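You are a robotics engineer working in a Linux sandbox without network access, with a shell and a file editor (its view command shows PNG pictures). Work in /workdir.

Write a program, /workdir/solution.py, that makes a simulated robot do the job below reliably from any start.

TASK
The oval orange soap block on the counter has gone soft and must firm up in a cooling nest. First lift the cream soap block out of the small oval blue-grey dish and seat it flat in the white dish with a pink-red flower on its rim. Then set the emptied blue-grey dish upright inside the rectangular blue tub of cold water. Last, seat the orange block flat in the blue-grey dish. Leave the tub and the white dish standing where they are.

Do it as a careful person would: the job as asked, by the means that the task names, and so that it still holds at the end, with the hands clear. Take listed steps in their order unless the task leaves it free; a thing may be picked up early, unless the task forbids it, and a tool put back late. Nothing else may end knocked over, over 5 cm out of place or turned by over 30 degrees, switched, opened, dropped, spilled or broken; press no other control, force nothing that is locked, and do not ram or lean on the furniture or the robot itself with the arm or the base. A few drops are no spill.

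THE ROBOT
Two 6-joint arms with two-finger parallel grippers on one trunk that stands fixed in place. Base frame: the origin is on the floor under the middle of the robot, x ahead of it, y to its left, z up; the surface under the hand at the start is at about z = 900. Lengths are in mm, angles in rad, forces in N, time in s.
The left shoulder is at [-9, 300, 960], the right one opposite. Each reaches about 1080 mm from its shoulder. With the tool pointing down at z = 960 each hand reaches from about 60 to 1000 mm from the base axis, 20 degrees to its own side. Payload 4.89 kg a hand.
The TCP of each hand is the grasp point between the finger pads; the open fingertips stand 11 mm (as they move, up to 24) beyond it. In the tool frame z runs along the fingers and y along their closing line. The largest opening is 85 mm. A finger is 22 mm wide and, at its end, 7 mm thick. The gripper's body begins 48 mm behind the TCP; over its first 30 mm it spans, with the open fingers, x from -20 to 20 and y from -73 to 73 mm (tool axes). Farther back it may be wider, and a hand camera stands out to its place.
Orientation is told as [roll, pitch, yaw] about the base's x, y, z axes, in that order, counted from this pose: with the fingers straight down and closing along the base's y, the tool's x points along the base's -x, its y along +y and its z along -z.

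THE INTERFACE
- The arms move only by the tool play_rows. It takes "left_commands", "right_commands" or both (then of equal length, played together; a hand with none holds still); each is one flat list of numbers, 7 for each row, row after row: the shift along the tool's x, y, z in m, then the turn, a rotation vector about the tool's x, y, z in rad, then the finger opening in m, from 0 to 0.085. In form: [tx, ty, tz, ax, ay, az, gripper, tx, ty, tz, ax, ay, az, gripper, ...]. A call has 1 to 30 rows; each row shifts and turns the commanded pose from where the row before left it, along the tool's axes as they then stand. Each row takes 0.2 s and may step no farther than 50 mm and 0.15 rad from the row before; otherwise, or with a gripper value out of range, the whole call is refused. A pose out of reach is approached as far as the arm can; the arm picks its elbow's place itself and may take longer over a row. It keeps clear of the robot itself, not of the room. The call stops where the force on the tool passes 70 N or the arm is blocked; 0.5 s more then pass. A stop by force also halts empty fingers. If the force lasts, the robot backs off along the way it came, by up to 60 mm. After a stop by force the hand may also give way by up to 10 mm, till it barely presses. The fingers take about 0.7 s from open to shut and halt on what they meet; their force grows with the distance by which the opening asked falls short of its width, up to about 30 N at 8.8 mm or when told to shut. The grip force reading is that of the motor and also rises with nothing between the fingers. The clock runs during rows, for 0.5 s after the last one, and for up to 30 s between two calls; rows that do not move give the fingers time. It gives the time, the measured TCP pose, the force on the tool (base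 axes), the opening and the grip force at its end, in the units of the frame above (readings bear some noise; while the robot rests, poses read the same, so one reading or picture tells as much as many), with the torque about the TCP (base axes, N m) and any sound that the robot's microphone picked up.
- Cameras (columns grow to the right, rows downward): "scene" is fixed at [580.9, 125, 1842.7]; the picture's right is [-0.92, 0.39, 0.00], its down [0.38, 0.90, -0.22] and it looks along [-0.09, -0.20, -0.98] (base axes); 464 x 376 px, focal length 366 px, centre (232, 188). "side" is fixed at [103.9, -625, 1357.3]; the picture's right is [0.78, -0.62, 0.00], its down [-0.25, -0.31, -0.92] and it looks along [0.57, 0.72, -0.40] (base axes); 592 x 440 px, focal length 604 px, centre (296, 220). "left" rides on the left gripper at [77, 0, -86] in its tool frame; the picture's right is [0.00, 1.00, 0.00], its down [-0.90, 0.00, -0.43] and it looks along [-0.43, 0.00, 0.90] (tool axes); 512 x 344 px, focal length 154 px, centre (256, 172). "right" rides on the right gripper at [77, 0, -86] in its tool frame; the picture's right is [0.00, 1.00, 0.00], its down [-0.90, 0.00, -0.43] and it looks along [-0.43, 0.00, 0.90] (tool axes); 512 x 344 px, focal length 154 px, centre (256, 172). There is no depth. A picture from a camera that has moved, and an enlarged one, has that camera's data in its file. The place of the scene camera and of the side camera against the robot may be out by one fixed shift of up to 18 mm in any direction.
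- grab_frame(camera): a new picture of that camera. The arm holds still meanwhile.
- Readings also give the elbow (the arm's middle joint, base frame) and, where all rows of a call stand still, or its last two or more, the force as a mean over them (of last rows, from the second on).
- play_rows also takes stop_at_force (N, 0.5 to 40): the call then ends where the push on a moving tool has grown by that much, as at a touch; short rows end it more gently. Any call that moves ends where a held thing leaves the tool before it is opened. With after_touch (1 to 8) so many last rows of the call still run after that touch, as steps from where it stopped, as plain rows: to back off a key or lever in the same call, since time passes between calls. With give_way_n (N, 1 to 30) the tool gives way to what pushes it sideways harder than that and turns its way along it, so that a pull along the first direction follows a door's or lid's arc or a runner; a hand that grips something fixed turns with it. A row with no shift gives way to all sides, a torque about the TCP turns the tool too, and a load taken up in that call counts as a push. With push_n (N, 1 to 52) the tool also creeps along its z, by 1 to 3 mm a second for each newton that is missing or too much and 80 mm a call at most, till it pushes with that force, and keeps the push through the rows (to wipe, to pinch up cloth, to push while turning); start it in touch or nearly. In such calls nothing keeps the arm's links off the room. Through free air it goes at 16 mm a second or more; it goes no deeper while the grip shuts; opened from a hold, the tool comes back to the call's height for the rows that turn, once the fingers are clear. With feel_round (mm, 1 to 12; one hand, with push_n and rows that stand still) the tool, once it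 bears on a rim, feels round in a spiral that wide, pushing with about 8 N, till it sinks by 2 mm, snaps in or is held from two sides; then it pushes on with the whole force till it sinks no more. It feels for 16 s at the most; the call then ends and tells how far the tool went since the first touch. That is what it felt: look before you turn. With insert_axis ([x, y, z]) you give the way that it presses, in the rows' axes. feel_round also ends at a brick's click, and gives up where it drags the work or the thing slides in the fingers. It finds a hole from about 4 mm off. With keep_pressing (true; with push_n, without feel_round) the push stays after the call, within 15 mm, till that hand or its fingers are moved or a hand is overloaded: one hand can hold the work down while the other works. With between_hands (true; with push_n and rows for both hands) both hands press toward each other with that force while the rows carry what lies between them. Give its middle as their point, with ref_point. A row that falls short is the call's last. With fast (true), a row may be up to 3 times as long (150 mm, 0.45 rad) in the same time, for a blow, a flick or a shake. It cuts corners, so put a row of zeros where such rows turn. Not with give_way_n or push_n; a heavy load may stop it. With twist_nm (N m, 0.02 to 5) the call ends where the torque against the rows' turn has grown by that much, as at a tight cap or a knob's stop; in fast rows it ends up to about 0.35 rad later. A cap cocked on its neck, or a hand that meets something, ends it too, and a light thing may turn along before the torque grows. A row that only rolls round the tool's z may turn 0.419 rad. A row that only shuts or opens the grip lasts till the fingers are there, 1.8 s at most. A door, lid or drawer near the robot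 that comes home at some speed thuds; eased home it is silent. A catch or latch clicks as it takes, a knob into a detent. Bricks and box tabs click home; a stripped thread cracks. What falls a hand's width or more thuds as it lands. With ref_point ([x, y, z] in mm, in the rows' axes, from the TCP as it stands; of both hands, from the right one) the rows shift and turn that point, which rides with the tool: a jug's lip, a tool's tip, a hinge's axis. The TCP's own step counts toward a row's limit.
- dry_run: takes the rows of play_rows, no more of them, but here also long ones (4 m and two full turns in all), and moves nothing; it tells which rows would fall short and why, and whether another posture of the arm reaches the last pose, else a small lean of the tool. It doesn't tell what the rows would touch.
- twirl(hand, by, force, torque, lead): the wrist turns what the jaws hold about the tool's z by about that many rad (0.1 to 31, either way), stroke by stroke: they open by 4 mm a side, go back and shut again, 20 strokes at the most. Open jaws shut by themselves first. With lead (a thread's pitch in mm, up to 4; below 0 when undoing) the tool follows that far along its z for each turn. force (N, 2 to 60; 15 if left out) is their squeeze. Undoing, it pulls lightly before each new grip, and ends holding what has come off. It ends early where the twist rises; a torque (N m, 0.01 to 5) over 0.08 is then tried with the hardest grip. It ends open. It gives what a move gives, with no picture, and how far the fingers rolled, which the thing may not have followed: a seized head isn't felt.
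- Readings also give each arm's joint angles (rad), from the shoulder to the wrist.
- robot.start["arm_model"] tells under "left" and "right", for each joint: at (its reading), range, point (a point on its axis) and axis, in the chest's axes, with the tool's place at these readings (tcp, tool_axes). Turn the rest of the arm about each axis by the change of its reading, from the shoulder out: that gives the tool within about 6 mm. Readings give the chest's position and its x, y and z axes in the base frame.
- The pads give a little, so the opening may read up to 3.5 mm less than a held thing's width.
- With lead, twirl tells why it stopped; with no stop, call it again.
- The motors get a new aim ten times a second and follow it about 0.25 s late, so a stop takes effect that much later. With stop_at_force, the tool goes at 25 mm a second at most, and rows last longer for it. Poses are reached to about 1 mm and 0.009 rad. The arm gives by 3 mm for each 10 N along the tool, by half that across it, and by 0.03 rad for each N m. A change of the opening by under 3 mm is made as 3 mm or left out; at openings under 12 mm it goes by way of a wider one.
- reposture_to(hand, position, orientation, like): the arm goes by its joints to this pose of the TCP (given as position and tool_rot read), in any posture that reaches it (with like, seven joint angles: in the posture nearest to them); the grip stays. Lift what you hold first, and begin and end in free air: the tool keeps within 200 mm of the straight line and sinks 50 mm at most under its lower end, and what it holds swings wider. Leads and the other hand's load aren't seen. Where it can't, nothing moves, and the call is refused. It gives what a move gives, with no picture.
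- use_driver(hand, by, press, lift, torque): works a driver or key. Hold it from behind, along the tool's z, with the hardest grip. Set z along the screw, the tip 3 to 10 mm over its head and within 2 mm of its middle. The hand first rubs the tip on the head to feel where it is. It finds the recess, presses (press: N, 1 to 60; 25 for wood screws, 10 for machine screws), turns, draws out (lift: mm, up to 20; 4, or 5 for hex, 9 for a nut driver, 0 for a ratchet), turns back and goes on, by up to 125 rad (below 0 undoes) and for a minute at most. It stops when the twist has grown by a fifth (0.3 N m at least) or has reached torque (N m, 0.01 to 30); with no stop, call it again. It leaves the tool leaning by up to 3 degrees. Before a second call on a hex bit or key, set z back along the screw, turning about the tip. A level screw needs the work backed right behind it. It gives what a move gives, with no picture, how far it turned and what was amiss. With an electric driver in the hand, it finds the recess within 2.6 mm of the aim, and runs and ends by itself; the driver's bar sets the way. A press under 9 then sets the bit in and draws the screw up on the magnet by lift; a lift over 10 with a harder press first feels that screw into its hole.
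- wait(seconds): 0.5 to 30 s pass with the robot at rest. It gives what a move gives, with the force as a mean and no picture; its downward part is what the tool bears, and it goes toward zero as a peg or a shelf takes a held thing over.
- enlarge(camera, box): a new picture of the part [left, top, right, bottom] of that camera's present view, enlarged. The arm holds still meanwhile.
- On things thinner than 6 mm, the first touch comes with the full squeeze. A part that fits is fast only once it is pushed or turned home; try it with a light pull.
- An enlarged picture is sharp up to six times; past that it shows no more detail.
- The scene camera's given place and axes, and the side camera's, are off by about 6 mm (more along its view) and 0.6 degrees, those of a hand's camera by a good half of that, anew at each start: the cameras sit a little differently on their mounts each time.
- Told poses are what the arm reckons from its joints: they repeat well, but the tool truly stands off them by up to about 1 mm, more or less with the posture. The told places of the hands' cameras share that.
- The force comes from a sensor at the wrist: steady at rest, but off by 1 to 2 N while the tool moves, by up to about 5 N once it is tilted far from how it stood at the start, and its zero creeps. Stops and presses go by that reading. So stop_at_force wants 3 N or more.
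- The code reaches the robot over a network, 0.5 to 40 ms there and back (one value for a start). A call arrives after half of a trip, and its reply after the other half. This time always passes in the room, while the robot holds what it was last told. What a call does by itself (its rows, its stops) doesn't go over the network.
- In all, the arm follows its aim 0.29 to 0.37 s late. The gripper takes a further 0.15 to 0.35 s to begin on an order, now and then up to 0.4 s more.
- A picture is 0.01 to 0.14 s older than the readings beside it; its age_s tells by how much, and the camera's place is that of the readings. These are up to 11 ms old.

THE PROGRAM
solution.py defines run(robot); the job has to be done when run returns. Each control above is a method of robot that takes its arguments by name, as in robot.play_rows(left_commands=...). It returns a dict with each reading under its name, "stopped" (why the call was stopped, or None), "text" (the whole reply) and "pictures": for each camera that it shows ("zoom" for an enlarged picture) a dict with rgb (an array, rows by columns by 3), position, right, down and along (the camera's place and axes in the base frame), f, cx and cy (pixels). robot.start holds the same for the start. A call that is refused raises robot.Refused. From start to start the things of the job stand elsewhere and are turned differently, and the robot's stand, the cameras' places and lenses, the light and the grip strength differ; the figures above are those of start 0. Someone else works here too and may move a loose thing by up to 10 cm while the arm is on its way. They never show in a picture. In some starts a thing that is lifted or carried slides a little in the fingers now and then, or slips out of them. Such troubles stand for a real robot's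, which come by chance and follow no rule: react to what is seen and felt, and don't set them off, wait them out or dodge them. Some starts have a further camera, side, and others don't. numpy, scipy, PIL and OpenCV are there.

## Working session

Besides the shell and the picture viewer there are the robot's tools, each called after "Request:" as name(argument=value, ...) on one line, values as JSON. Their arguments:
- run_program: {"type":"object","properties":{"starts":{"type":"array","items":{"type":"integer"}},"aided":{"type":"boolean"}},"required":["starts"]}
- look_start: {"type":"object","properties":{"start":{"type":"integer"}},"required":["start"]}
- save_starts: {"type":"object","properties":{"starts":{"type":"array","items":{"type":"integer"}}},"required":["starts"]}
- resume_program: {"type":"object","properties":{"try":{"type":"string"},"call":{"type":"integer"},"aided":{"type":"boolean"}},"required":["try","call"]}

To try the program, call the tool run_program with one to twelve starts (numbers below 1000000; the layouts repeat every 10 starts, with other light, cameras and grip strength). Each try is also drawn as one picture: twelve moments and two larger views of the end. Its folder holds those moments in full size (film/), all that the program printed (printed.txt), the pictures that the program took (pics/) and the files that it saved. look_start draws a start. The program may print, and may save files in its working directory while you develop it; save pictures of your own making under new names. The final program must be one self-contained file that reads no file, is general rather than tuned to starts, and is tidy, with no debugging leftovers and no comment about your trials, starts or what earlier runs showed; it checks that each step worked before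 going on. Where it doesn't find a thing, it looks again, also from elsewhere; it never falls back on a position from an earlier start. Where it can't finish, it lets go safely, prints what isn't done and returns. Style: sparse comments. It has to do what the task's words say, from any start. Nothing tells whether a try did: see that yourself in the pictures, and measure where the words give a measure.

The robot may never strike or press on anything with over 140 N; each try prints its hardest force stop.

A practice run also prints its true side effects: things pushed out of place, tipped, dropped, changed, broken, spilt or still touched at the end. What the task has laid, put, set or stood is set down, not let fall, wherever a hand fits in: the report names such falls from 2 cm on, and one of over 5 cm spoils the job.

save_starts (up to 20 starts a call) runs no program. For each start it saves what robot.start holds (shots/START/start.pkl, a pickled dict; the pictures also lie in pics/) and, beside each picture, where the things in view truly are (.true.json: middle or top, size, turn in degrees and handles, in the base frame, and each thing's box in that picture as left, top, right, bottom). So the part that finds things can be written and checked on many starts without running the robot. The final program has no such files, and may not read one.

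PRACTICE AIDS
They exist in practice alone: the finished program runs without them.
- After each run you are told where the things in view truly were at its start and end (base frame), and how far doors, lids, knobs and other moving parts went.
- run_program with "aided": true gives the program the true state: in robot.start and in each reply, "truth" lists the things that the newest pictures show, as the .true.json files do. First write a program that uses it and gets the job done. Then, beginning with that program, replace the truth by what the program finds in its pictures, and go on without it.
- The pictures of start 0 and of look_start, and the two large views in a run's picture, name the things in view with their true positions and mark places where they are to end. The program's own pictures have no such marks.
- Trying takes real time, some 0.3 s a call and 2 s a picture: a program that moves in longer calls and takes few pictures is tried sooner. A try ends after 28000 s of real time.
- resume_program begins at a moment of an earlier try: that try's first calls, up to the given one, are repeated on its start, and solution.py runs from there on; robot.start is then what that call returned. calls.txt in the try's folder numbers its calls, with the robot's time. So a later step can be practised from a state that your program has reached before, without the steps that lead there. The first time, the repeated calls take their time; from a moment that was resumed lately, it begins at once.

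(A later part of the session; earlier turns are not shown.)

```bash
cd /workdir && ls && cat build.sh && wc -l src/*.py && cat src/vision.py
```

```text
build.sh
out
pics
runs
shots
solution.py
src
start0
tools
#!/bin/sh
cd /workdir
if [ "$1" = final ]; then cat src/vision.py src/job.py > solution.py; else cat src/vision.py src/job.py src/shim.py $1 > solution.py; fi
python -c "import solution" && rm -rf __pycache__
  498 src/job.py
   79 src/shim.py
  459 src/vision.py
 1036 total
"""Cooling nest: cream soap into the flowered dish, grey dish into the tub, orange soap into the grey dish.

Things are found by matching shape models to the hand cameras' pictures. Lengths in mm, angles in rad.
"""
from dataclasses import dataclass

import cv2
import numpy as np
from scipy.spatial.transform import Rotation

COUNTER = 900.0
UP = np.array([0.0, 0.0, 1.0])

# (log R/G, log B/G) against the bare counter, and the spread about that hue
COLOURS = {
    "cream": ((0.02, -0.10), 0.03),
    "orange": ((0.33, -0.45), 0.09),
    "grey": ((-0.12, 0.05), 0.045),
    "blue": ((-0.42, 0.40), 0.13),
    "leaf": ((-0.26, -0.25), 0.10),
    "flower": ((0.80, 0.16), 0.16),
}


# ---------------------------------------------------------------- geometry

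def turn(vector):
    return Rotation.from_rotvec(vector).as_matrix()


def wrap(angle, period=2 * np.pi):
    return (angle + period / 2) % period - period / 2


@dataclass
class Pose:
    p: np.ndarray
    R: np.ndarray

    @staticmethod
    def flat(x, y, z, yaw):
        return Pose(np.array([x, y, z], float), turn(UP * yaw))

    def __matmul__(self, other):
        if isinstance(other, Pose):
            return Pose(self.p + self.R @ other.p, self.R @ other.R)
        return np.asarray(other) @ self.R.T + self.p

    def inverse(self):
        return Pose(-self.R.T @ self.p, self.R.T)

    def shifted(self, by):
        return Pose(self.p + by, self.R)

    def at_height(self, z):
        return Pose(np.array([self.p[0], self.p[1], z]), self.R)

    def backed(self, distance):
        return self.shifted(-distance * self.R[:, 2])

    def differs(self, other, shift, angle):
        turned = Rotation.from_matrix(self.R.T @ other.R).magnitude()
        return np.linalg.norm(self.p - other.p) > shift or turned > angle

    @property
    def yaw(self):
        return np.arctan2(self.R[1, 0], self.R[0, 0])

    @property
    def tilt(self):
        return np.arccos(min(1.0, abs(self.R[2, 2])))


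def oval(a, b, z, power=2.0, centre=(0.0, 0.0), angle=0.0, spacing=3.0):
    """Evenly spaced points on a level superellipse."""
    t = np.linspace(0, 2 * np.pi, 361)
    radius = (np.abs(np.cos(t) / a) ** power + np.abs(np.sin(t) / b) ** power) ** (-1 / power)
    points = np.c_[radius * np.cos(t + angle) + centre[0], radius * np.sin(t + angle) + centre[1], np.full(361, z)]
    return resample(points, spacing)


def rounded_box(a, b, z, corner, spacing=4.0):
    t = (np.arange(41) % 40 + 0.5) * np.pi / 20
    x = np.sign(np.cos(t)) * (a - corner) + corner * np.cos(t)
    y = np.sign(np.sin(t)) * (b - corner) + corner * np.sin(t)
    return resample(np.c_[x, y, np.full(41, z)], spacing)


def resample(loop, spacing, measure=None):
    """Even points along a closed line; `measure` gives the coordinates in which they are to be even."""
    steps = np.linalg.norm(np.diff(loop if measure is None else measure, axis=0), axis=1)
    along = np.r_[0, np.cumsum(steps)]
    at = np.linspace(0, along[-1], max(8, int(along[-1] / spacing)), endpoint=False)
    return np.stack([np.interp(at, along, loop[:, k]) for k in range(3)], 1)


def with_tangents(loops):
    points = np.concatenate(loops)
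    tangents = np.concatenate([np.roll(loop, -1, 0) - np.roll(loop, 1, 0) for loop in loops])
    return points, tangents / np.linalg.norm(tangents, axis=1, keepdims=True)


# ---------------------------------------------------------------- things

@dataclass(eq=False)
class Shape:
    """Origin in the middle of the underside (of a soap: of its body), x along the length."""
    name: str
    half: tuple
    rest: float      # height of the origin over what the thing stands on
    level: float     # height of the main outline
    body: np.ndarray
    lines: list      # sharp edges seen from above, the main outline first; none on a soap
    patches: list    # (colour, points); together they tell the thing by its colours
    surround: np.ndarray
    enough: float    # the score from which a match counts
    period: float = np.pi
    floor: float = 0.0
    opening: tuple = None  # the oval through which lower lines are seen


def soap_shape(name, colour, a, b, half_height, taper):
    heights = np.sin(np.linspace(-1, 1, 13) * 1.2) / np.sin(1.2)
    scales = 1 - taper * heights ** 2
    body = np.concatenate([oval(a * s, b * s, z * half_height, 2.7, spacing=2.0) for z, s in zip(heights, scales)])
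    inside = np.concatenate([oval(a * s, b * s, 0.0, 2.7) for s in (0.3, 0.6, 0.85)])
    return Shape(name, (a, b), half_height, 0.0, body, [], [(colour, inside)], oval(a + 9, b + 9, 0.0, 2.7), 0.22)


def dish_shape():
    rim = oval(58.8, 40.7, 29.3)
    wall = np.concatenate([oval(54, 38.5, 29), oval(50, 35, 24), oval(45, 30, 22)])
    return Shape("blue-grey dish", (58, 41), 0.0, 30.0, np.r_[rim, oval(52, 35.6, 3.4)],
                 [rim, oval(55.6, 38.5, 31.3), oval(50, 33.7, 15)], [("grey", wall)], oval(66, 48, 29), 0.12,
                 floor=16.0, opening=(54, 37, 31))


def tub_shape():
    rim = rounded_box(80, 55.2, 49, 14)
    wall = np.r_[rounded_box(78.5, 53.5, 49, 12), rounded_box(76, 51, 46, 10)]
    return Shape("blue tub", (80, 55), 0.0, 49.0, np.r_[rim, rounded_box(80, 53.5, 3, 14)],
                 [rim, rounded_box(76.2, 51.7, 49.6, 11)], [("blue", wall)], rounded_box(90, 65, 49, 20), 0.2, floor=4.0)


def flowered_shape():
    leaves = [(18.5, 7, (55, -16.5), 0.91), (22.3, 8.9, (-42.6, -27.9), -0.55), (18, 6, (-60.5, -2), -1.45)]
    petals = [(11.2, 13.7, (26.2, -36.1), 0.16), (6.8, 8.5, (12.2, -39.5), 0.1)]

    def ovals(parts, z, scale):
        return [oval(a * scale, b * scale, z, 2.0, centre, angle) for a, b, centre, angle in parts]

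    rim = oval(69.5, 45.5, 23)
    patches = [("leaf", np.concatenate(ovals(leaves, 24, 0.55))), ("flower", np.concatenate(ovals(petals[:1], 25, 0.55)))]
    return Shape("flowered dish", (69, 46), 0.0, 24.0, np.r_[rim, oval(60, 38, 2)],
                 [rim] + ovals(leaves, 24, 1.0) + ovals(petals, 25, 1.0), patches,
                 np.r_[oval(80, 60, 22), oval(35, 14, 22)], 0.11, period=2 * np.pi, floor=6.0)


CREAM = soap_shape("cream soap", "cream", 35, 20, 13, 0.32)
ORANGE = soap_shape("orange soap", "orange", 31.5, 19.5, 15, 0.27)
DISH, TUB, FLOWERED = dish_shape(), tub_shape(), flowered_shape()


# ---------------------------------------------------------------- gripper

def fingertip(gap):
    """How far the fingertips stand beyond the TCP; the fingers swing on links."""
    return 57.15 * np.sqrt(1 - (gap / 114.3 - 0.098) ** 2) - 32.8


def gripper_parts(gap):
    """The gripper as convex parts in the tool frame: each two rectangles (half x, y from, y to, z)."""
    tip, pad = fingertip(gap), gap / 2
    sections = [((11, pad, pad + 7.5, tip), (11, pad, pad + 14, tip - 9)),
                ((11, pad, pad + 14, tip - 9), (13, pad, pad + 15, tip - 40)),
                ((19, pad, pad + 24, tip - 40), (20, pad, pad + 33, tip - 50)),
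                ((20, pad, pad + 33, tip - 50), (20, 0, 73, -75))]
    parts = [np.array([[sx * x, side * y, z] for x, y0, y1, z in pair for y in (y0, y1) for sx in (-1, 1)], float)
             for pair in sections for side in (-1, 1)]
    palm = [[sx * x, sy * 40, z] for x, z in ((20, -48), (38, -85)) for sx in (-1, 1) for sy in (-1, 1)]
    return parts + [np.array(palm, float)]


# ---------------------------------------------------------------- pictures

def sample(image, uv):
    uv = np.asarray(uv, np.float32) - 0.5
    flat = uv.reshape(-1, uv.shape[-2], 2)
    out = cv2.remap(image, flat[..., 0], flat[..., 1], cv2.INTER_LINEAR, borderValue=0)
    return out.reshape(uv.shape[:-1] + image.shape[2:])


class View:
    """A picture with its camera, as colour and edge maps. `cast` is the counter's hue in that camera."""

    def __init__(self, picture, cast=None, correction=0.0):
        axes = np.array([picture[k] for k in ("right", "down", "along")], float)
        self.position, self.axes = np.array(picture["position"], float) + correction, axes
        self.f, self.centre = picture["f"], np.array([picture["cx"], picture["cy"]], float)
        self.rgb = np.asarray(picture["rgb"], np.float32)
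        self.visible = np.zeros(self.rgb.shape[:2], np.float32)
        self.visible[2:-2, 2:-2] = 1
        log = np.log(cv2.GaussianBlur(self.rgb, (0, 0), 0.8) + 12)
        self.light = log.mean(2)
        self.hue = np.dstack([log[..., 0] - log[..., 1], log[..., 2] - log[..., 1]])
        self.cast = self.commonest_hue() if cast is None else cast
        bare = np.linalg.norm(self.hue - self.cast, axis=2) < 0.06
        if bare.mean() > 0.05:
            bare &= self.light >= np.median(self.light[bare])
            self.hue -= np.median(self.hue[bare], 0)
            self.light -= np.median(self.light[bare])
        else:
            self.hue -= self.cast
        self.edges = self.edge_field()
        self.maps = {}

    def commonest_hue(self):
        """Of the brighter half of the working area."""
        xs, ys = np.meshgrid(np.arange(480, 800, 8), np.arange(-500, 500, 8))
        uv = self.project(np.c_[xs.ravel(), ys.ravel(), np.full(xs.size, COUNTER)])
        uv = uv[sample(self.visible, uv) > 0.99]
        light = sample(self.light, uv)
        hues = sample(self.hue, uv)[light >= np.median(light)]
        hue = np.median(hues, 0)
        for spread in (0.1, 0.05, 0.03):
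            hue = np.average(hues, 0, np.exp(-0.5 * ((hues - hue) ** 2).sum(1) / spread ** 2) + 1e-12)
        return hue.astype(np.float32)

    def edge_field(self):
        """Per pixel the edge's strength (0 to 1) along its doubled angle."""
        channels = np.dstack([self.light, 3.5 * cv2.GaussianBlur(self.hue, (0, 0), 0.8)])
        gx, gy = (cv2.Scharr(channels, -1, *d, scale=1 / 32) for d in ((1, 0), (0, 1)))
        xx, yy, xy = (cv2.GaussianBlur(v.sum(2), (0, 0), 0.6) for v in (gx * gx, gy * gy, gx * gy))
        size = np.sqrt(xx + yy) + 1e-6
        strength = size / (cv2.dilate(size, np.ones((5, 5))) + 2 * np.median(size))
        return np.dstack([xx - yy, 2 * xy]) * (strength ** 2 / size ** 2)[..., None]

    def colour(self, name):
        if name not in self.maps:
            hue, spread = COLOURS[name]
            hue = np.float32(hue)
            depth = np.clip(self.hue @ hue / (hue @ hue + 1e-9), 0.75, 1.4)
            off = self.hue - depth[..., None] * hue
            self.maps[name] = np.exp(-0.5 * (off ** 2).sum(2) / spread ** 2).astype(np.float32)
        return self.maps[name]

    def share(self, name, points):
        """How much of that colour the visible points show; nan if most are out of sight."""
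        uv = self.project(points)
        visible = sample(self.visible, uv)
        return sample(self.colour(name), uv) @ visible / visible.sum() if visible.mean() > 0.2 else np.nan

    def project(self, points):
        d = (np.asarray(points) - self.position) @ self.axes.T
        return self.centre + self.f * d[..., :2] / np.maximum(d[..., 2:], 5.0)

    def scale(self, point):
        """Pixels per mm at that point."""
        return self.f / max(20.0, (point - self.position) @ self.axes[2])

    def hide(self, points, margin=2.0):
        """Leaves out what a convex body covers; returns the view."""
        hull = cv2.convexHull(np.clip(self.project(points), -9000, 9000).astype(np.int32))
        cv2.fillConvexPoly(self.visible, hull, 0)
        cv2.polylines(self.visible, [hull], True, 0, max(1, int(2 * margin * self.scale(points.mean(0)))))
        return self

    def contour(self, shape, pose):
        """The edges that the thing would show here: points and tangents in the base frame."""
        points = pose @ shape.body
        uv = self.project(points)
        hull = cv2.convexHull(uv.astype(np.float32), returnPoints=False)[:, 0]
        hull = np.r_[hull, hull[0]]
        silhouette = resample(points[hull], 2 * self.scale(pose.p), uv[hull])
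        points, tangents = with_tangents([silhouette] + [pose @ line for line in shape.lines])
        if shape.opening is None:
            return points, tangents
        a, b, z = shape.opening
        local, eye = pose.inverse() @ points, pose.inverse() @ self.position
        crossing = local + (eye - local) * ((z - local[:, 2]) / (eye[2] - local[:, 2]))[:, None]
        hidden = (local[:, 2] < z - 5) & (np.hypot(crossing[:, 0] / a, crossing[:, 1] / b) > 1)
        hidden[:len(silhouette)] = False
        return points[~hidden], tangents[~hidden]

    def profiles(self, points, tangents, offsets):
        """Edge strength across a contour at the offsets (px), how visible its points are, and their normals."""
        uv = self.project(points)
        along = self.project(points + 0.5 * tangents) - uv
        normal = along[:, ::-1] * [1, -1] / (np.linalg.norm(along, axis=1, keepdims=True) + 1e-9)
        doubled = np.c_[normal[:, 0] ** 2 - normal[:, 1] ** 2, 2 * normal[:, 0] * normal[:, 1]]
        across = uv[:, None] + offsets[:, None] * normal[:, None]
        strength = np.maximum((sample(self.edges, across) * doubled[:, None]).sum(2), 0)
        return strength * sample(self.visible, across), sample(self.visible, uv), normal


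@dataclass
class Sighting:
    pose: Pose
    edge: float
    colour: float
    seen: float

    @property
    def score(self):
        return self.edge * self.colour * min(1.0, self.seen / 0.5)


STANDING = np.array([30, 30, 0.6, 1e-4, 1e-4, 0.5])
LOOSE = np.array([30, 30, 15, 0.3, 0.3, 0.5])
UNMOVED = np.array([0.5, 0.5, 0.3, 0.003, 0.003, 0.01])
PINCHED = np.array([5, 0.7, 6, 0.08, 0.25, 0.05])


def fit(shape, views, start, freedom=STANDING, reach=2.5, frame=None):
    """Pulls the thing's edges onto those in the views.

    `freedom` is the likely shift along and turn about the axes of `frame`, by default the thing's own.
    """
    frame = frame or start
    pose, pivot = start, start.inverse() @ frame.p
    for width in np.r_[np.geomspace(reach, 0.6, 12), 0.6, 0.6]:
        centre = pose @ pivot
        moved = np.r_[(centre - frame.p) @ frame.R, Rotation.from_matrix(pose.R @ start.R.T).as_rotvec() @ frame.R]
        system, pull = np.diag(1 / freedom ** 2), -moved / freedom ** 2
        for view in views:
            points, tangents = view.contour(shape, pose)
            scale = view.scale(pose.p)
            sigma = max(width * scale, 0.8)
            offsets = np.linspace(-2.5, 2.5, 2 * int(2.5 * sigma) + 3) * sigma
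            strength, _, normal = view.profiles(points, tangents, offsets)
            votes = strength ** 2 * np.exp(-0.5 * (offsets / sigma) ** 2)
            best = votes.max(1)
            weight = best / (best + 0.1) * (scale / sigma) ** 2 / 4
            wanted = votes @ offsets / (votes.sum(1) + 1e-9) / scale
            motions = list(frame.R.T) + [np.cross(axis, points - centre) for axis in frame.R.T]
            uv = view.project(points)
            J = np.stack([((view.project(points + 0.01 * m) - uv) * normal).sum(1) for m in motions], 1) * 100 / scale
            system += J.T @ (J * weight[:, None])
            pull += 1.4 * J.T @ (wanted * weight)
        step = np.linalg.solve(system, pull)
        R = turn(frame.R @ step[3:]) @ pose.R
        pose = Pose(centre + frame.R @ step[:3] - R @ pivot, R)
    return judge(shape, views, pose)


def judge(shape, views, pose):
    edge, colour, seen = [], [], []
    for view in views:
        offsets = np.linspace(-1, 1, 5) * max(0.8 * view.scale(pose.p), 0.8)
        strength, visible, _ = view.profiles(*view.contour(shape, pose), offsets)
        edge.append((strength.max(1) * visible).sum() / (visible.sum() + 3))
        seen.append(visible.mean())
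        contrasts = [view.share(name, pose @ points) - np.nan_to_num(view.share(name, pose @ shape.surround))
                     for name, points in shape.patches]
        contrasts = [c for c in contrasts if np.isfinite(c)]
        colour.append(np.mean(contrasts) if contrasts else 0.0)
    return Sighting(pose, np.mean(edge), np.mean(colour), np.mean(seen))


def candidates(shape, view, centre, extent, foot=COUNTER, count=3, cell=2.0):
    """The likeliest level poses within `extent` (x, y) of `centre`, by matching a top view."""
    half = int((max(shape.half) + 35) / cell)
    xs, ys = (c + cell * np.arange(-int(e / cell) - half, int(e / cell) + half + 1) for c, e in zip(centre, extent))
    z = foot + shape.rest
    grid = np.stack(np.broadcast_arrays(xs[None], ys[:, None], z + shape.level), -1)
    uv = view.project(grid)
    visible = sample(view.visible, uv)
    blur = max(0.5, 0.5 * cell * view.scale(grid.mean((0, 1))))

    def top_view(image):
        return sample(cv2.GaussianBlur(image, (0, 0), blur), uv)

    colours = [top_view(view.colour(name)) * visible for name, _ in shape.patches]
    field = top_view(view.edges)
    angle = np.arctan2(field[..., 1], field[..., 0]) / 2
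    normal = [np.gradient(uv[..., 0], axis=k) * np.cos(angle) + np.gradient(uv[..., 1], axis=k) * np.sin(angle) for k in (1, 0)]
    doubled = 2 * np.arctan2(normal[1], normal[0])
    size = np.linalg.norm(field, axis=2) * visible
    edges = [(size * f(doubled)).astype(np.float32) for f in (np.cos, np.sin)]
    outline, tangents = with_tangents(shape.lines or [oval(*shape.half, 0.0, 2.7)])

    def stamp(points, weights):
        kernel = np.zeros((2 * half + 1, 2 * half + 1), np.float32)
        cells = np.rint(points[:, :2] / cell).astype(int) + half
        np.add.at(kernel, (cells[:, 1], cells[:, 0]), weights / len(points))
        return kernel

    yaws = np.arange(0, shape.period, np.pi / 20)
    scores = []
    for yaw in yaws:
        R = turn(UP * yaw)
        doubled = 2 * (np.arctan2(tangents[:, 1], tangents[:, 0]) + yaw) + np.pi
        terms = [(image, 2 * stamp(outline @ R.T, f(doubled))) for image, f in zip(edges, (np.cos, np.sin))]
        for image, (_, points) in zip(colours, shape.patches):
            terms.append((image, (stamp(points @ R.T, 1.0) - stamp(shape.surround @ R.T, 0.8)) / len(colours)))
        scores.append(sum(cv2.matchTemplate(image, kernel, cv2.TM_CCORR) for image, kernel in terms))
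    best, which = np.max(scores, 0), np.argmax(scores, 0)
    found = []
    for _ in range(count):
        row, col = np.unravel_index(np.argmax(best), best.shape)
        found.append(Pose.flat(xs[col + half], ys[row + half], z, yaws[which[row, col]]))
        cv2.circle(best, (int(col), int(row)), int(12 / cell), -9, -1)
    return found


def search(shape, view, centre, extent, foot=COUNTER, count=3, cell=2.0):
    poses = candidates(shape, view, centre, extent, foot, count, cell)
    return sorted((fit(shape, [view], pose) for pose in poses), key=lambda s: -s.score)


def sharpest(shape, views, starts, freedom, frame=None):
    fits = [fit(shape, views, start, freedom, 3.5, frame) for start in starts]
    best = max(fits, key=lambda s: s.edge * min(s.colour, 0.4))
    return fit(shape, views, best.pose, freedom, 1.5, frame)


def fit_askew(shape, views, level):
    """The best pose near a level one for a thing that may be propped up on something."""
    ray = views[0].position - level.p
    starts = [Pose(level.p + ray * lift / ray[2], level.R @ turn([roll, pitch, 0]))
              for lift in (6, 20) for roll, pitch in ((0, 0), (0.35, 0), (-0.35, 0), (0, 0.35), (0, -0.35))]
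    return sharpest(shape, views, starts, LOOSE)


def fit_held(shape, view, pads, pose):
    """The best pose for a thing that may have slid or swung between the pads since it was at `pose`."""
    slips = [Pose(np.array([x, 0, z], float), turn([0, swing, 0]))
             for z in (0, 4, 8) for x, swing in ((0, 0), (0, 0.25), (0, -0.25), (5, 0), (-5, 0))]
    return sharpest(shape, [view], [pads @ slip @ pads.inverse() @ pose for slip in slips], PINCHED, pads)


class Clutter:
    """Tells where something else may stand: nowhere along a ray that ends on the bare counter."""

    def __init__(self):
        self.records = []

    def add(self, view, things):
        """Takes a whole picture whose upper edge is toward the robot."""
        smear = np.float32([0.8, -0.6])
        smeared = np.clip(view.hue @ smear, 0, 0.4) * (view.light > -0.35)
        taken = (np.linalg.norm(view.hue - smeared[..., None] * smear, axis=2) > 0.11) | (view.light < -1.1)
        counter_edge = np.argmax((view.visible * ~taken).mean(1) > 0.5)
        taken[:counter_edge] = False
        visible = view.visible.copy()
        for shape, pose in things.items():
            view.hide(pose @ shape.body, 7.0)
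        taken = cv2.morphologyEx(taken * view.visible, cv2.MORPH_OPEN, np.ones((3, 3)))
        self.records.append((view, visible, cv2.dilate(taken, np.ones((5, 5)))))

    def count(self, points):
        """How many of the points may lie in something."""
        free, taken = np.zeros((2, len(points)), bool)
        for view, visible, occupied in self.records:
            uv = view.project(points)
            seen, hit = sample(visible, uv) > 0.5, sample(occupied, uv) > 0.5
            free |= seen & ~hit
            taken |= seen & hit
        return np.sum(taken & ~free)
```

```bash
cd /workdir && cat src/job.py
```

```text
# ---------------------------------------------------------------- robot

DOWN = np.diag([-1.0, 1.0, -1.0])
WIDE_OPEN = 85.0
LOOK_HEIGHT = COUNTER + 130     # of the TCP, for close looks and for travel
SURVEY_HEIGHT = COUNTER + 290
CARRY_HEIGHT = COUNTER + 85     # of a carried thing's lowest point


def tool_pose(position, roll=0.0, pitch=0.0, yaw=0.0):
    return Pose(np.array(position, float), Rotation.from_euler("xyz", [roll, pitch, yaw]).as_matrix() @ DOWN)


def tool_angles(pose):
    return Rotation.from_matrix(pose.R @ DOWN).as_euler("xyz")


class Camera:
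    def __init__(self, robot, name):
        self.robot, self.name = robot, name
        self.first = View(robot.start["pictures"][name])
        self.cast = self.first.cast

    def picture(self, point=None, radius=None):
        """The whole picture, or the part about a point as the camera stood at the start."""
        if point is None:
            return self.robot.grab_frame(camera=self.name)["pictures"][self.name]
        size = np.array(self.first.visible.shape[::-1])
        half = np.clip(radius * self.first.scale(point) * np.array([1.25, 1.0]), 16, size / 2)
        middle = np.clip(self.first.project(point), half, size - half)
        box = [int(v) for v in np.r_[middle - half, middle + half]]
        return self.robot.enlarge(camera=self.name, box=box)["pictures"]["zoom"]

    def look(self, point=None, radius=None):
        return View(self.picture(point, radius), self.cast)


class Hand(Camera):
    """An arm with its gripper and camera."""

    def __init__(self, robot, side):
        super().__init__(robot, side)
        self.reading = robot.start
        self.first_pose = self.pose
        self.side = 1 if side == "left" else -1
        self.opening = WIDE_OPEN
        self.correction = np.zeros(3)   # of the camera's place, in the tool frame
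        self.calibrated = False
        self.load = None                # (shape, pose in the tool frame)

    @property
    def pose(self):
        return tool_pose(self.reading[self.name + "_position"], *self.reading[self.name + "_tool_rot"])

    @property
    def gap(self):
        return self.reading[self.name + "_finger_gap"]

    @property
    def holding(self):
        return self.load is not None and self.gap > self.opening + 2.5

    def look(self, point=None, radius=None, past_load=True):
        if point is not None:
            point = self.first_pose @ (self.pose.inverse() @ point)
        view = View(self.picture(point, radius), self.cast, self.pose.R @ self.correction)
        for part in gripper_parts(self.gap):
            view.hide(self.pose @ part)
        if self.load and past_load:
            shape, held = self.load
            view.hide(self.pose @ held @ shape.body, 4.0)
        return view

    def play(self, rows, **options):
        """False if the rows were cut short."""
        for i in range(0, len(rows), 30):
            commands = [float(v) for row in rows[i:i + 30] for v in (*row, self.opening / 1000)]
            self.reading = self.robot.play_rows(**{self.name + "_commands": commands}, **options)
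            if self.reading["stopped"]:
                return False
        return True

    def grip(self, opening):
        self.opening = opening
        self.play([np.zeros(6)])

    def move(self, goal, step=35.0, **options):
        """The load, or else the TCP, goes in a straight line; the wrist turns by way of its middle."""
        start = self.pose
        if not start.differs(goal, 0.5, 0.008):
            return True
        point = self.load[1].p if self.load else np.zeros(3)
        ends, angles = np.array([start @ point, goal @ point]), np.array([tool_angles(start), tool_angles(goal)])
        count = int(max(np.linalg.norm(ends[1] - ends[0]) / step, np.abs(angles[1] - angles[0]).sum() / 0.13)) + 1
        rows = []
        for share in np.arange(1, count + 1) / count:
            pose = tool_pose([1 - share, share] @ ends, *[1 - share, share] @ angles)
            pose = pose.shifted(-pose.R @ point)
            change = start.inverse() @ pose
            rows.append(np.r_[change.p / 1000, Rotation.from_matrix(change.R).as_rotvec()])
            start = pose
        return self.play(rows, **options)

    def feel(self, goal, step=5.0, force=4.0):
        """Moves until something is touched; returns how far short of the goal that was."""
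        self.move(goal, step, stop_at_force=force)
        return np.linalg.norm(self.pose.p - goal.p)

    def travel(self, goal):
        if self.pose.p[2] < LOOK_HEIGHT - 5:
            self.move(self.pose.at_height(LOOK_HEIGHT), 20.0)
        if not self.load:
            self.opening = WIDE_OPEN
        self.move(goal)

    def withdraw(self):
        self.move(self.pose.backed(45), 10.0)

    def park(self):
        self.travel(tool_pose([430, 380 * self.side, SURVEY_HEIGHT]))


# ---------------------------------------------------------------- grasps

@dataclass(eq=False)
class Grasp:
    tool: Pose           # in the thing's frame
    opening: float
    squeeze: float
    release: float
    aside: float = 0.0   # it is set down this far along its length, to leave room for a finger
    penalty: float = 0.0


def soap_grasps(soap):
    length, width = 2 * np.array(soap.half)
    for yaw in (0, np.pi):
        yield Grasp(tool_pose([0, 0, 13.5], yaw=yaw), width + 8, width - 7, width + 5)
        yield Grasp(tool_pose([0, 0, 7], yaw=yaw + np.pi / 2), length + 8, length - 7, length + 6, penalty=12.0)


def rim_grasps():
    """A pinch on either end of the dish, leaning as its wall does so that it hangs level."""
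    for end in (-1, 1):
        for yaw in (-np.pi / 2, np.pi / 2):
            tip = Pose(np.array([52.0 * end, 0, 16.8]), turn([0, 0.26 * end, 0]) @ tool_pose([0, 0, 0], yaw=yaw).R)
            yield Grasp(tip.backed(fingertip(20)), 20, 0, 14, aside=-10.0 * end)


GRASPS = {CREAM: list(soap_grasps(CREAM)), ORANGE: list(soap_grasps(ORANGE)), DISH: list(rim_grasps())}


def gripper_points(gap):
    """Points spread through the gripper and its camera."""
    camera = np.array([[x, y, z] for z in (-65, -110) for y in (-25, 25) for x in (55, 100)], float)
    shares = [np.c_[1 - s, s] for s in (np.linspace(0, 1, n) for n in (3, 4, 4))]
    return np.concatenate([np.einsum("ia,jb,kc,abcd->ijkd", *shares, part.reshape(2, 2, 2, 3)).reshape(-1, 3)
                           for part in gripper_parts(gap) + [camera]])


def seat(thing, vessel, grasp, yaw):
    """Where the thing is to lie, in the vessel's frame."""
    return Pose.flat(grasp.aside * np.cos(yaw), 0, vessel.floor + thing.rest, yaw)


# ---------------------------------------------------------------- job

class Failure(Exception):
    pass


STEPS = [(CREAM, FLOWERED, [DISH]), (DISH, TUB, []), (ORANGE, DISH, [TUB])]   # thing, vessel, what else is near
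COUNTER_MIDDLE, COUNTER_EXTENT = (600, 0), (300, 650)


class Job:
    def __init__(self, robot):
        self.scene = Camera(robot, "scene")
        self.hands = Hand(robot, "left"), Hand(robot, "right")
        self.hand = self.hands[0]
        self.known = {}
        self.clutter = Clutter()
        self.done = []

    # ------------------------------------------------------------ finding

    def use(self, y):
        """Works with the hand on that side; the other one makes way."""
        self.hand, other = self.hands if y > 0 else self.hands[::-1]
        other.park()

    def ground(self, shape, point):
        """The height of what a thing would stand on there."""
        floors = [pose.p[2] + vessel.floor for vessel, pose in self.known.items()
                  if vessel.floor and vessel.half[0] > shape.half[0]
                  and np.all(np.abs(pose.inverse() @ point)[:2] < 0.55 * np.array(vessel.half))]
        return max(floors, default=COUNTER)

    def match(self, shape, view, point, extent):
        """The thing near that point, level on its ground unless it clearly lies askew."""
        foot = self.ground(shape, point)
        level = search(shape, view, point[:2], (extent, extent), foot)[0]
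        if self.ground(shape, level.pose.p) != foot:
            foot = self.ground(shape, level.pose.p)
            level = search(shape, view, level.pose.p[:2], (20, 20), foot)[0]
        askew = fit_askew(shape, [view], level.pose)
        if askew.edge > 1.2 * level.edge and askew.score > level.score and askew.pose.differs(level.pose, 6.0, 0.2):
            return askew
        level.pose = Pose.flat(*level.pose.p[:2], foot + shape.rest, level.pose.yaw)
        return level

    def spot(self, camera, shape, wide):
        """Picks out the likeliest places in a whole picture and makes sure in enlargements."""
        checked = []
        for rough in search(shape, wide, COUNTER_MIDDLE, COUNTER_EXTENT, count=6, cell=3.0):
            if rough.score > 0.02 and all(np.linalg.norm(rough.pose.p - p) > 30 for p in checked):
                checked.append(rough.pose.p)
                seen = self.match(shape, camera.look(rough.pose.p, shape.half[0] + 60), rough.pose.p, 40)
                if seen.score >= shape.enough:
                    self.known[shape] = seen.pose
                    return True
        return False

    def find(self, shape):
        """Looks over the whole counter, from one place after another."""
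        hand = self.hand
        for y in (None, 230, 0, 400, -200):
            if y is not None:
                hand.travel(tool_pose([500, y * hand.side, SURVEY_HEIGHT], pitch=-0.2))
            below = np.array([hand.pose.p[0] + 80 * (y is not None), hand.pose.p[1], COUNTER])
            for camera, part in ((hand, ()), (hand, (below, 220)), (self.scene, ())):
                if self.spot(camera, shape, camera.look(*part)):
                    return
        raise Failure(f"the {shape.name} is not to be seen")

    def survey(self):
        views = {}
        for hand in self.hands:
            hand.travel(tool_pose([500, 230 * hand.side, SURVEY_HEIGHT], pitch=-0.2))
            hand.cast = None
            hand.cast = hand.look().cast
            views[hand] = hand.look()
        views[self.scene] = self.scene.look()
        for shape in (TUB, FLOWERED, DISH, CREAM, ORANGE):
            cameras = self.hands if shape in (FLOWERED, DISH, CREAM) else self.hands[::-1]
            if not any(self.spot(camera, shape, views[camera]) for camera in (*cameras, self.scene)):
                self.use(cameras[0].side)
                self.find(shape)
        for hand in self.hands:
            self.clutter.add(views[hand], self.known)

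    def locate(self, shape):
        """Measures the thing from close above, going after it if it is not where it was."""
        hand = self.hand
        for _ in range(6):
            guess = self.known[shape].p
            above = tool_pose([guess[0], guess[1], LOOK_HEIGHT]).shifted(np.array([55, 0, 55]) if hand.load else 0)
            if hand.pose.differs(above, 25.0, 0.1):
                hand.travel(above)
            view = hand.look(guess, shape.half[0] + 65)
            seen = self.match(shape, view, guess, 60)
            if seen.score < shape.enough:
                self.find(shape)
                continue
            self.known[shape] = seen.pose
            if np.linalg.norm((seen.pose.p - guess)[:2]) > 30:
                continue
            if seen.pose.tilt > 1e-3:
                hand.move(tool_pose(above.p, yaw=-1.2 * hand.side))
                seen = fit_askew(shape, [view, hand.look(guess, shape.half[0] + 65)], Pose.flat(*seen.pose.p, seen.pose.yaw))
                self.known[shape] = seen.pose
            if seen.score >= shape.enough:
                return seen.pose
        raise Failure(f"the {shape.name} cannot be made out")

    def calibrate(self, shape):
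        """Finds where the hand's camera really sits from looks at one thing with the wrist turned."""
        hand = self.hand
        for _ in range(3):
            if hand.calibrated:
                return
            pose = self.locate(shape)
            foot = self.ground(shape, pose.p) + shape.rest
            system, seen = [], []
            for yaw, back in ((0, 0), (np.pi / 2, 30), (-np.pi / 2, 30)):
                hand.travel(tool_pose([pose.p[0] - back, pose.p[1], LOOK_HEIGHT], yaw=yaw))
                view = hand.look(pose.p, shape.half[0] + 45)
                level = search(shape, view, pose.p[:2], (24, 24), foot)[0]
                seen.append(fit(shape, [view], level.pose, STANDING + [0, 0, 15, 0, 0, 0], 4.0).pose.p - foot * UP)
                system.append(np.c_[-hand.pose.R, np.eye(3)[:, :2]])
            system, seen = np.concatenate(system), np.concatenate(seen)
            solution = np.linalg.lstsq(system, seen, rcond=None)[0]
            if np.linalg.norm(hand.correction + solution[:3]) < 18:
                hand.correction = hand.correction + solution[:3]
                hand.calibrated = np.abs(system @ solution - seen).max() < 2.5

    def still_there(self, shape):
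        """Whether the thing is where it was measured; a part of it in view will do."""
        pose = self.known[shape]
        view = self.hand.look(pose.p, shape.half[0] + 45)
        here = fit(shape, [view], pose, UNMOVED, 1.5)
        rival = search(shape, view, pose.p[:2], (50, 50), pose.p[2] - shape.rest)[0]
        if rival.score > max(1.3 * here.score, 0.6 * shape.enough) and np.linalg.norm(rival.pose.p - pose.p) > 4:
            self.known[shape] = rival.pose
            return False
        return here.score >= 0.5 * shape.enough

    # ------------------------------------------------------------ handling

    def crowding(self, tool, opening, thing):
        """How much the gripper would be in the way of other things there."""
        points = tool @ gripper_points(opening)
        cost = 2.0 * self.clutter.count(points)
        for shape, pose in self.known.items():
            if shape is not thing:
                top = pose @ (shape.lines[0] if shape.lines else shape.body)
                apart = np.linalg.norm(points[:, None, :2] - top[None, :, :2], axis=2)
                below = np.clip((top[None, :, 2] - points[:, None, 2]) / 8, 0, 1)
                cost += (np.clip(4 - apart, 0, 3) * below).max(1).sum()
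        return cost

    def plan(self, thing, vessel, tried):
        """The grasp, and the thing's yaw in the vessel, that leave most room and strain the wrist least."""
        def cost(tool, opening):
            yaw = abs(tool_angles(tool)[2])
            return self.crowding(tool, opening, thing) + yaw ** 2 + 500 * max(0, yaw - 2.1) - 6 * tool.R[0, 2] + 10 * tool.tilt

        options = [(cost(self.known[thing] @ grasp.tool, grasp.opening) + grasp.penalty + 15 * tried.count(grasp)
                    + cost(self.known[vessel] @ seat(thing, vessel, grasp, yaw) @ grasp.tool, grasp.release), grasp, yaw)
                   for grasp in GRASPS[thing] for yaw in (0.0, np.pi)]
        return min(options, key=lambda option: option[0])

    def pick(self, thing, grasp):
        """True with the thing in the fingers, False if the grasp didn't work, None if the thing has moved."""
        hand = self.hand
        pose = self.known[thing]
        tool = pose @ grasp.tool
        hand.opening = grasp.opening
        hand.move(tool.backed(45).at_height(max(LOOK_HEIGHT, tool.p[2] + 60)))
        for goal in (tool.backed(45), tool):
            short = hand.feel(goal)
            moved = not self.still_there(thing)
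            if moved or short > 4:
                if goal is tool:
                    hand.withdraw()
                return None if moved else False
        hand.load = thing, hand.pose.inverse() @ pose
        hand.grip(grasp.squeeze)
        if hand.holding and hand.gap < grasp.release - 1:
            return True
        self.let_go(grasp)
        return False

    def let_go(self, grasp):
        hand = self.hand
        thing, held = hand.load
        self.known[thing] = hand.pose @ held
        hand.load = None
        hand.grip(grasp.release)
        hand.withdraw()

    def check_load(self):
        """Sees how the thing lies in the fingers; False if it has gone."""
        hand = self.hand
        if hand.holding:
            thing, held = hand.load
            pose, pads = hand.pose @ held, hand.pose.backed(-17)
            view = hand.look(pose.p, thing.half[0] + 30, past_load=False)
            here, rival = fit(thing, [view], pose, UNMOVED, 1.5), fit_held(thing, view, pads, pose)
            if rival.edge > 1.1 * here.edge and rival.score > 0.6 * thing.enough and rival.pose.differs(pose, 2.5, 0.07):
                hand.load = thing, hand.pose.inverse() @ rival.pose
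        return hand.holding

    def over(self, goal, height):
        """The tool's pose that has the load straight over its goal, its lowest point at that height."""
        thing, held = self.hand.load
        return goal.shifted(UP * (height - (goal @ thing.body)[:, 2].min())) @ held.inverse()

    def lift(self):
        hand = self.hand
        thing, held = hand.load
        pose = hand.pose @ held
        if (pose @ thing.body)[:, 2].min() < CARRY_HEIGHT - 4:
            hand.move(self.over(pose, CARRY_HEIGHT), 12.0)

    def place(self, vessel, grasp, yaw):
        """Carries the load to the vessel and sets it down in it; False if it is lost on the way."""
        hand = self.hand
        thing = hand.load[0]
        place = seat(thing, vessel, grasp, yaw)
        self.lift()
        for _ in range(5):
            if not self.check_load():
                return False
            self.lift()
            hand.move(self.over(self.known[vessel] @ place, CARRY_HEIGHT), 22.0)
            if hand.holding and self.lower(vessel, place):
                return True
            if hand.holding:
                self.lift()
        raise Failure(f"the {thing.name} does not go into the {vessel.name}")

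    def lower(self, vessel, place):
        """Goes down in stages, checking load and vessel; True once the load rests on the vessel's floor."""
        hand = self.hand
        for stage in range(5):
            if not self.check_load():
                return False
            if not self.still_there(vessel):
                self.lift()
                if hand.holding:
                    self.locate(vessel)
                return False
            goal = self.known[vessel] @ place
            hover = self.over(goal, self.known[vessel].p[2] + vessel.level + 14)
            if not hand.pose.differs(hover, 2.0, 0.04):
                break
            if hand.feel(hover) > 4:
                return False
        tool = goal @ hand.load[1].inverse()
        if hand.feel(tool.shifted(10 * UP), force=3.5) > 4:
            return False
        hand.feel(tool.shifted(-6 * UP), 2.0, 3.5)
        return hand.holding and hand.pose.p[2] < tool.p[2] + 5.5

    def seated(self, thing, vessel):
        pose = self.known[vessel].inverse() @ self.known[thing]
        room = np.array(vessel.half) - thing.half if thing is DISH else (9, 7)
        return (np.all(np.abs(pose.p[:2]) < room) and abs(wrap(pose.yaw, np.pi)) < 0.35
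                and abs(pose.p[2] - vessel.floor - thing.rest) < 5 and self.known[thing].tilt < 0.15)

    def verify(self, thing, vessel):
        self.locate(vessel)
        self.locate(thing)
        return self.seated(thing, vessel)

    def transfer(self, thing, vessel, near):
        hand = self.hand
        self.calibrate(TUB if vessel is DISH else vessel)
        tried = []
        for _ in range(10):
            for shape in sorted([thing, vessel, *near], key=lambda s: -s.half[0]):
                self.locate(shape)
                if shape in (thing, vessel):
                    self.clutter.add(hand.look(), self.known)
            cost, grasp, yaw = self.plan(thing, vessel, tried)
            if self.seated(thing, vessel) and cost > 25:
                return
            start = self.known[thing]
            picked = self.pick(thing, grasp)
            if picked is False:
                tried.append(grasp)
            if not picked:
                continue
            try:
                placed = self.place(vessel, grasp, yaw)
            except Failure:
                self.put_back(start)
                raise
            finally:
                self.let_go(grasp)
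            if placed and self.verify(thing, vessel):
                return
        raise Failure(f"the {thing.name} could not be seated in the {vessel.name}")

    def put_back(self, pose):
        hand = self.hand
        if hand.holding:
            self.lift()
            hand.move(self.over(pose, CARRY_HEIGHT), 22.0)
            hand.feel(pose.shifted(-6 * UP) @ hand.load[1].inverse(), 3.0, 3.5)

    def work(self):
        self.survey()
        for step in STEPS:
            self.use(self.known[step[1]].p[1])
            self.transfer(*step)
            self.done.append(step)
        for step in STEPS[::-1]:
            self.use(self.known[step[1]].p[1])
            if not self.verify(*step[:2]):
                self.done.remove(step)
                self.transfer(*step)
                self.done.append(step)


def run(robot):
    job = Job(robot)
    try:
        job.work()
    except (Failure, robot.Refused) as reason:
        print("Stopped:", reason)
    for hand in job.hands:
        hand.park()
    for step in STEPS:
        print("Done:" if step in job.done else "NOT done:", step[0].name, "into the", step[1].name)
```

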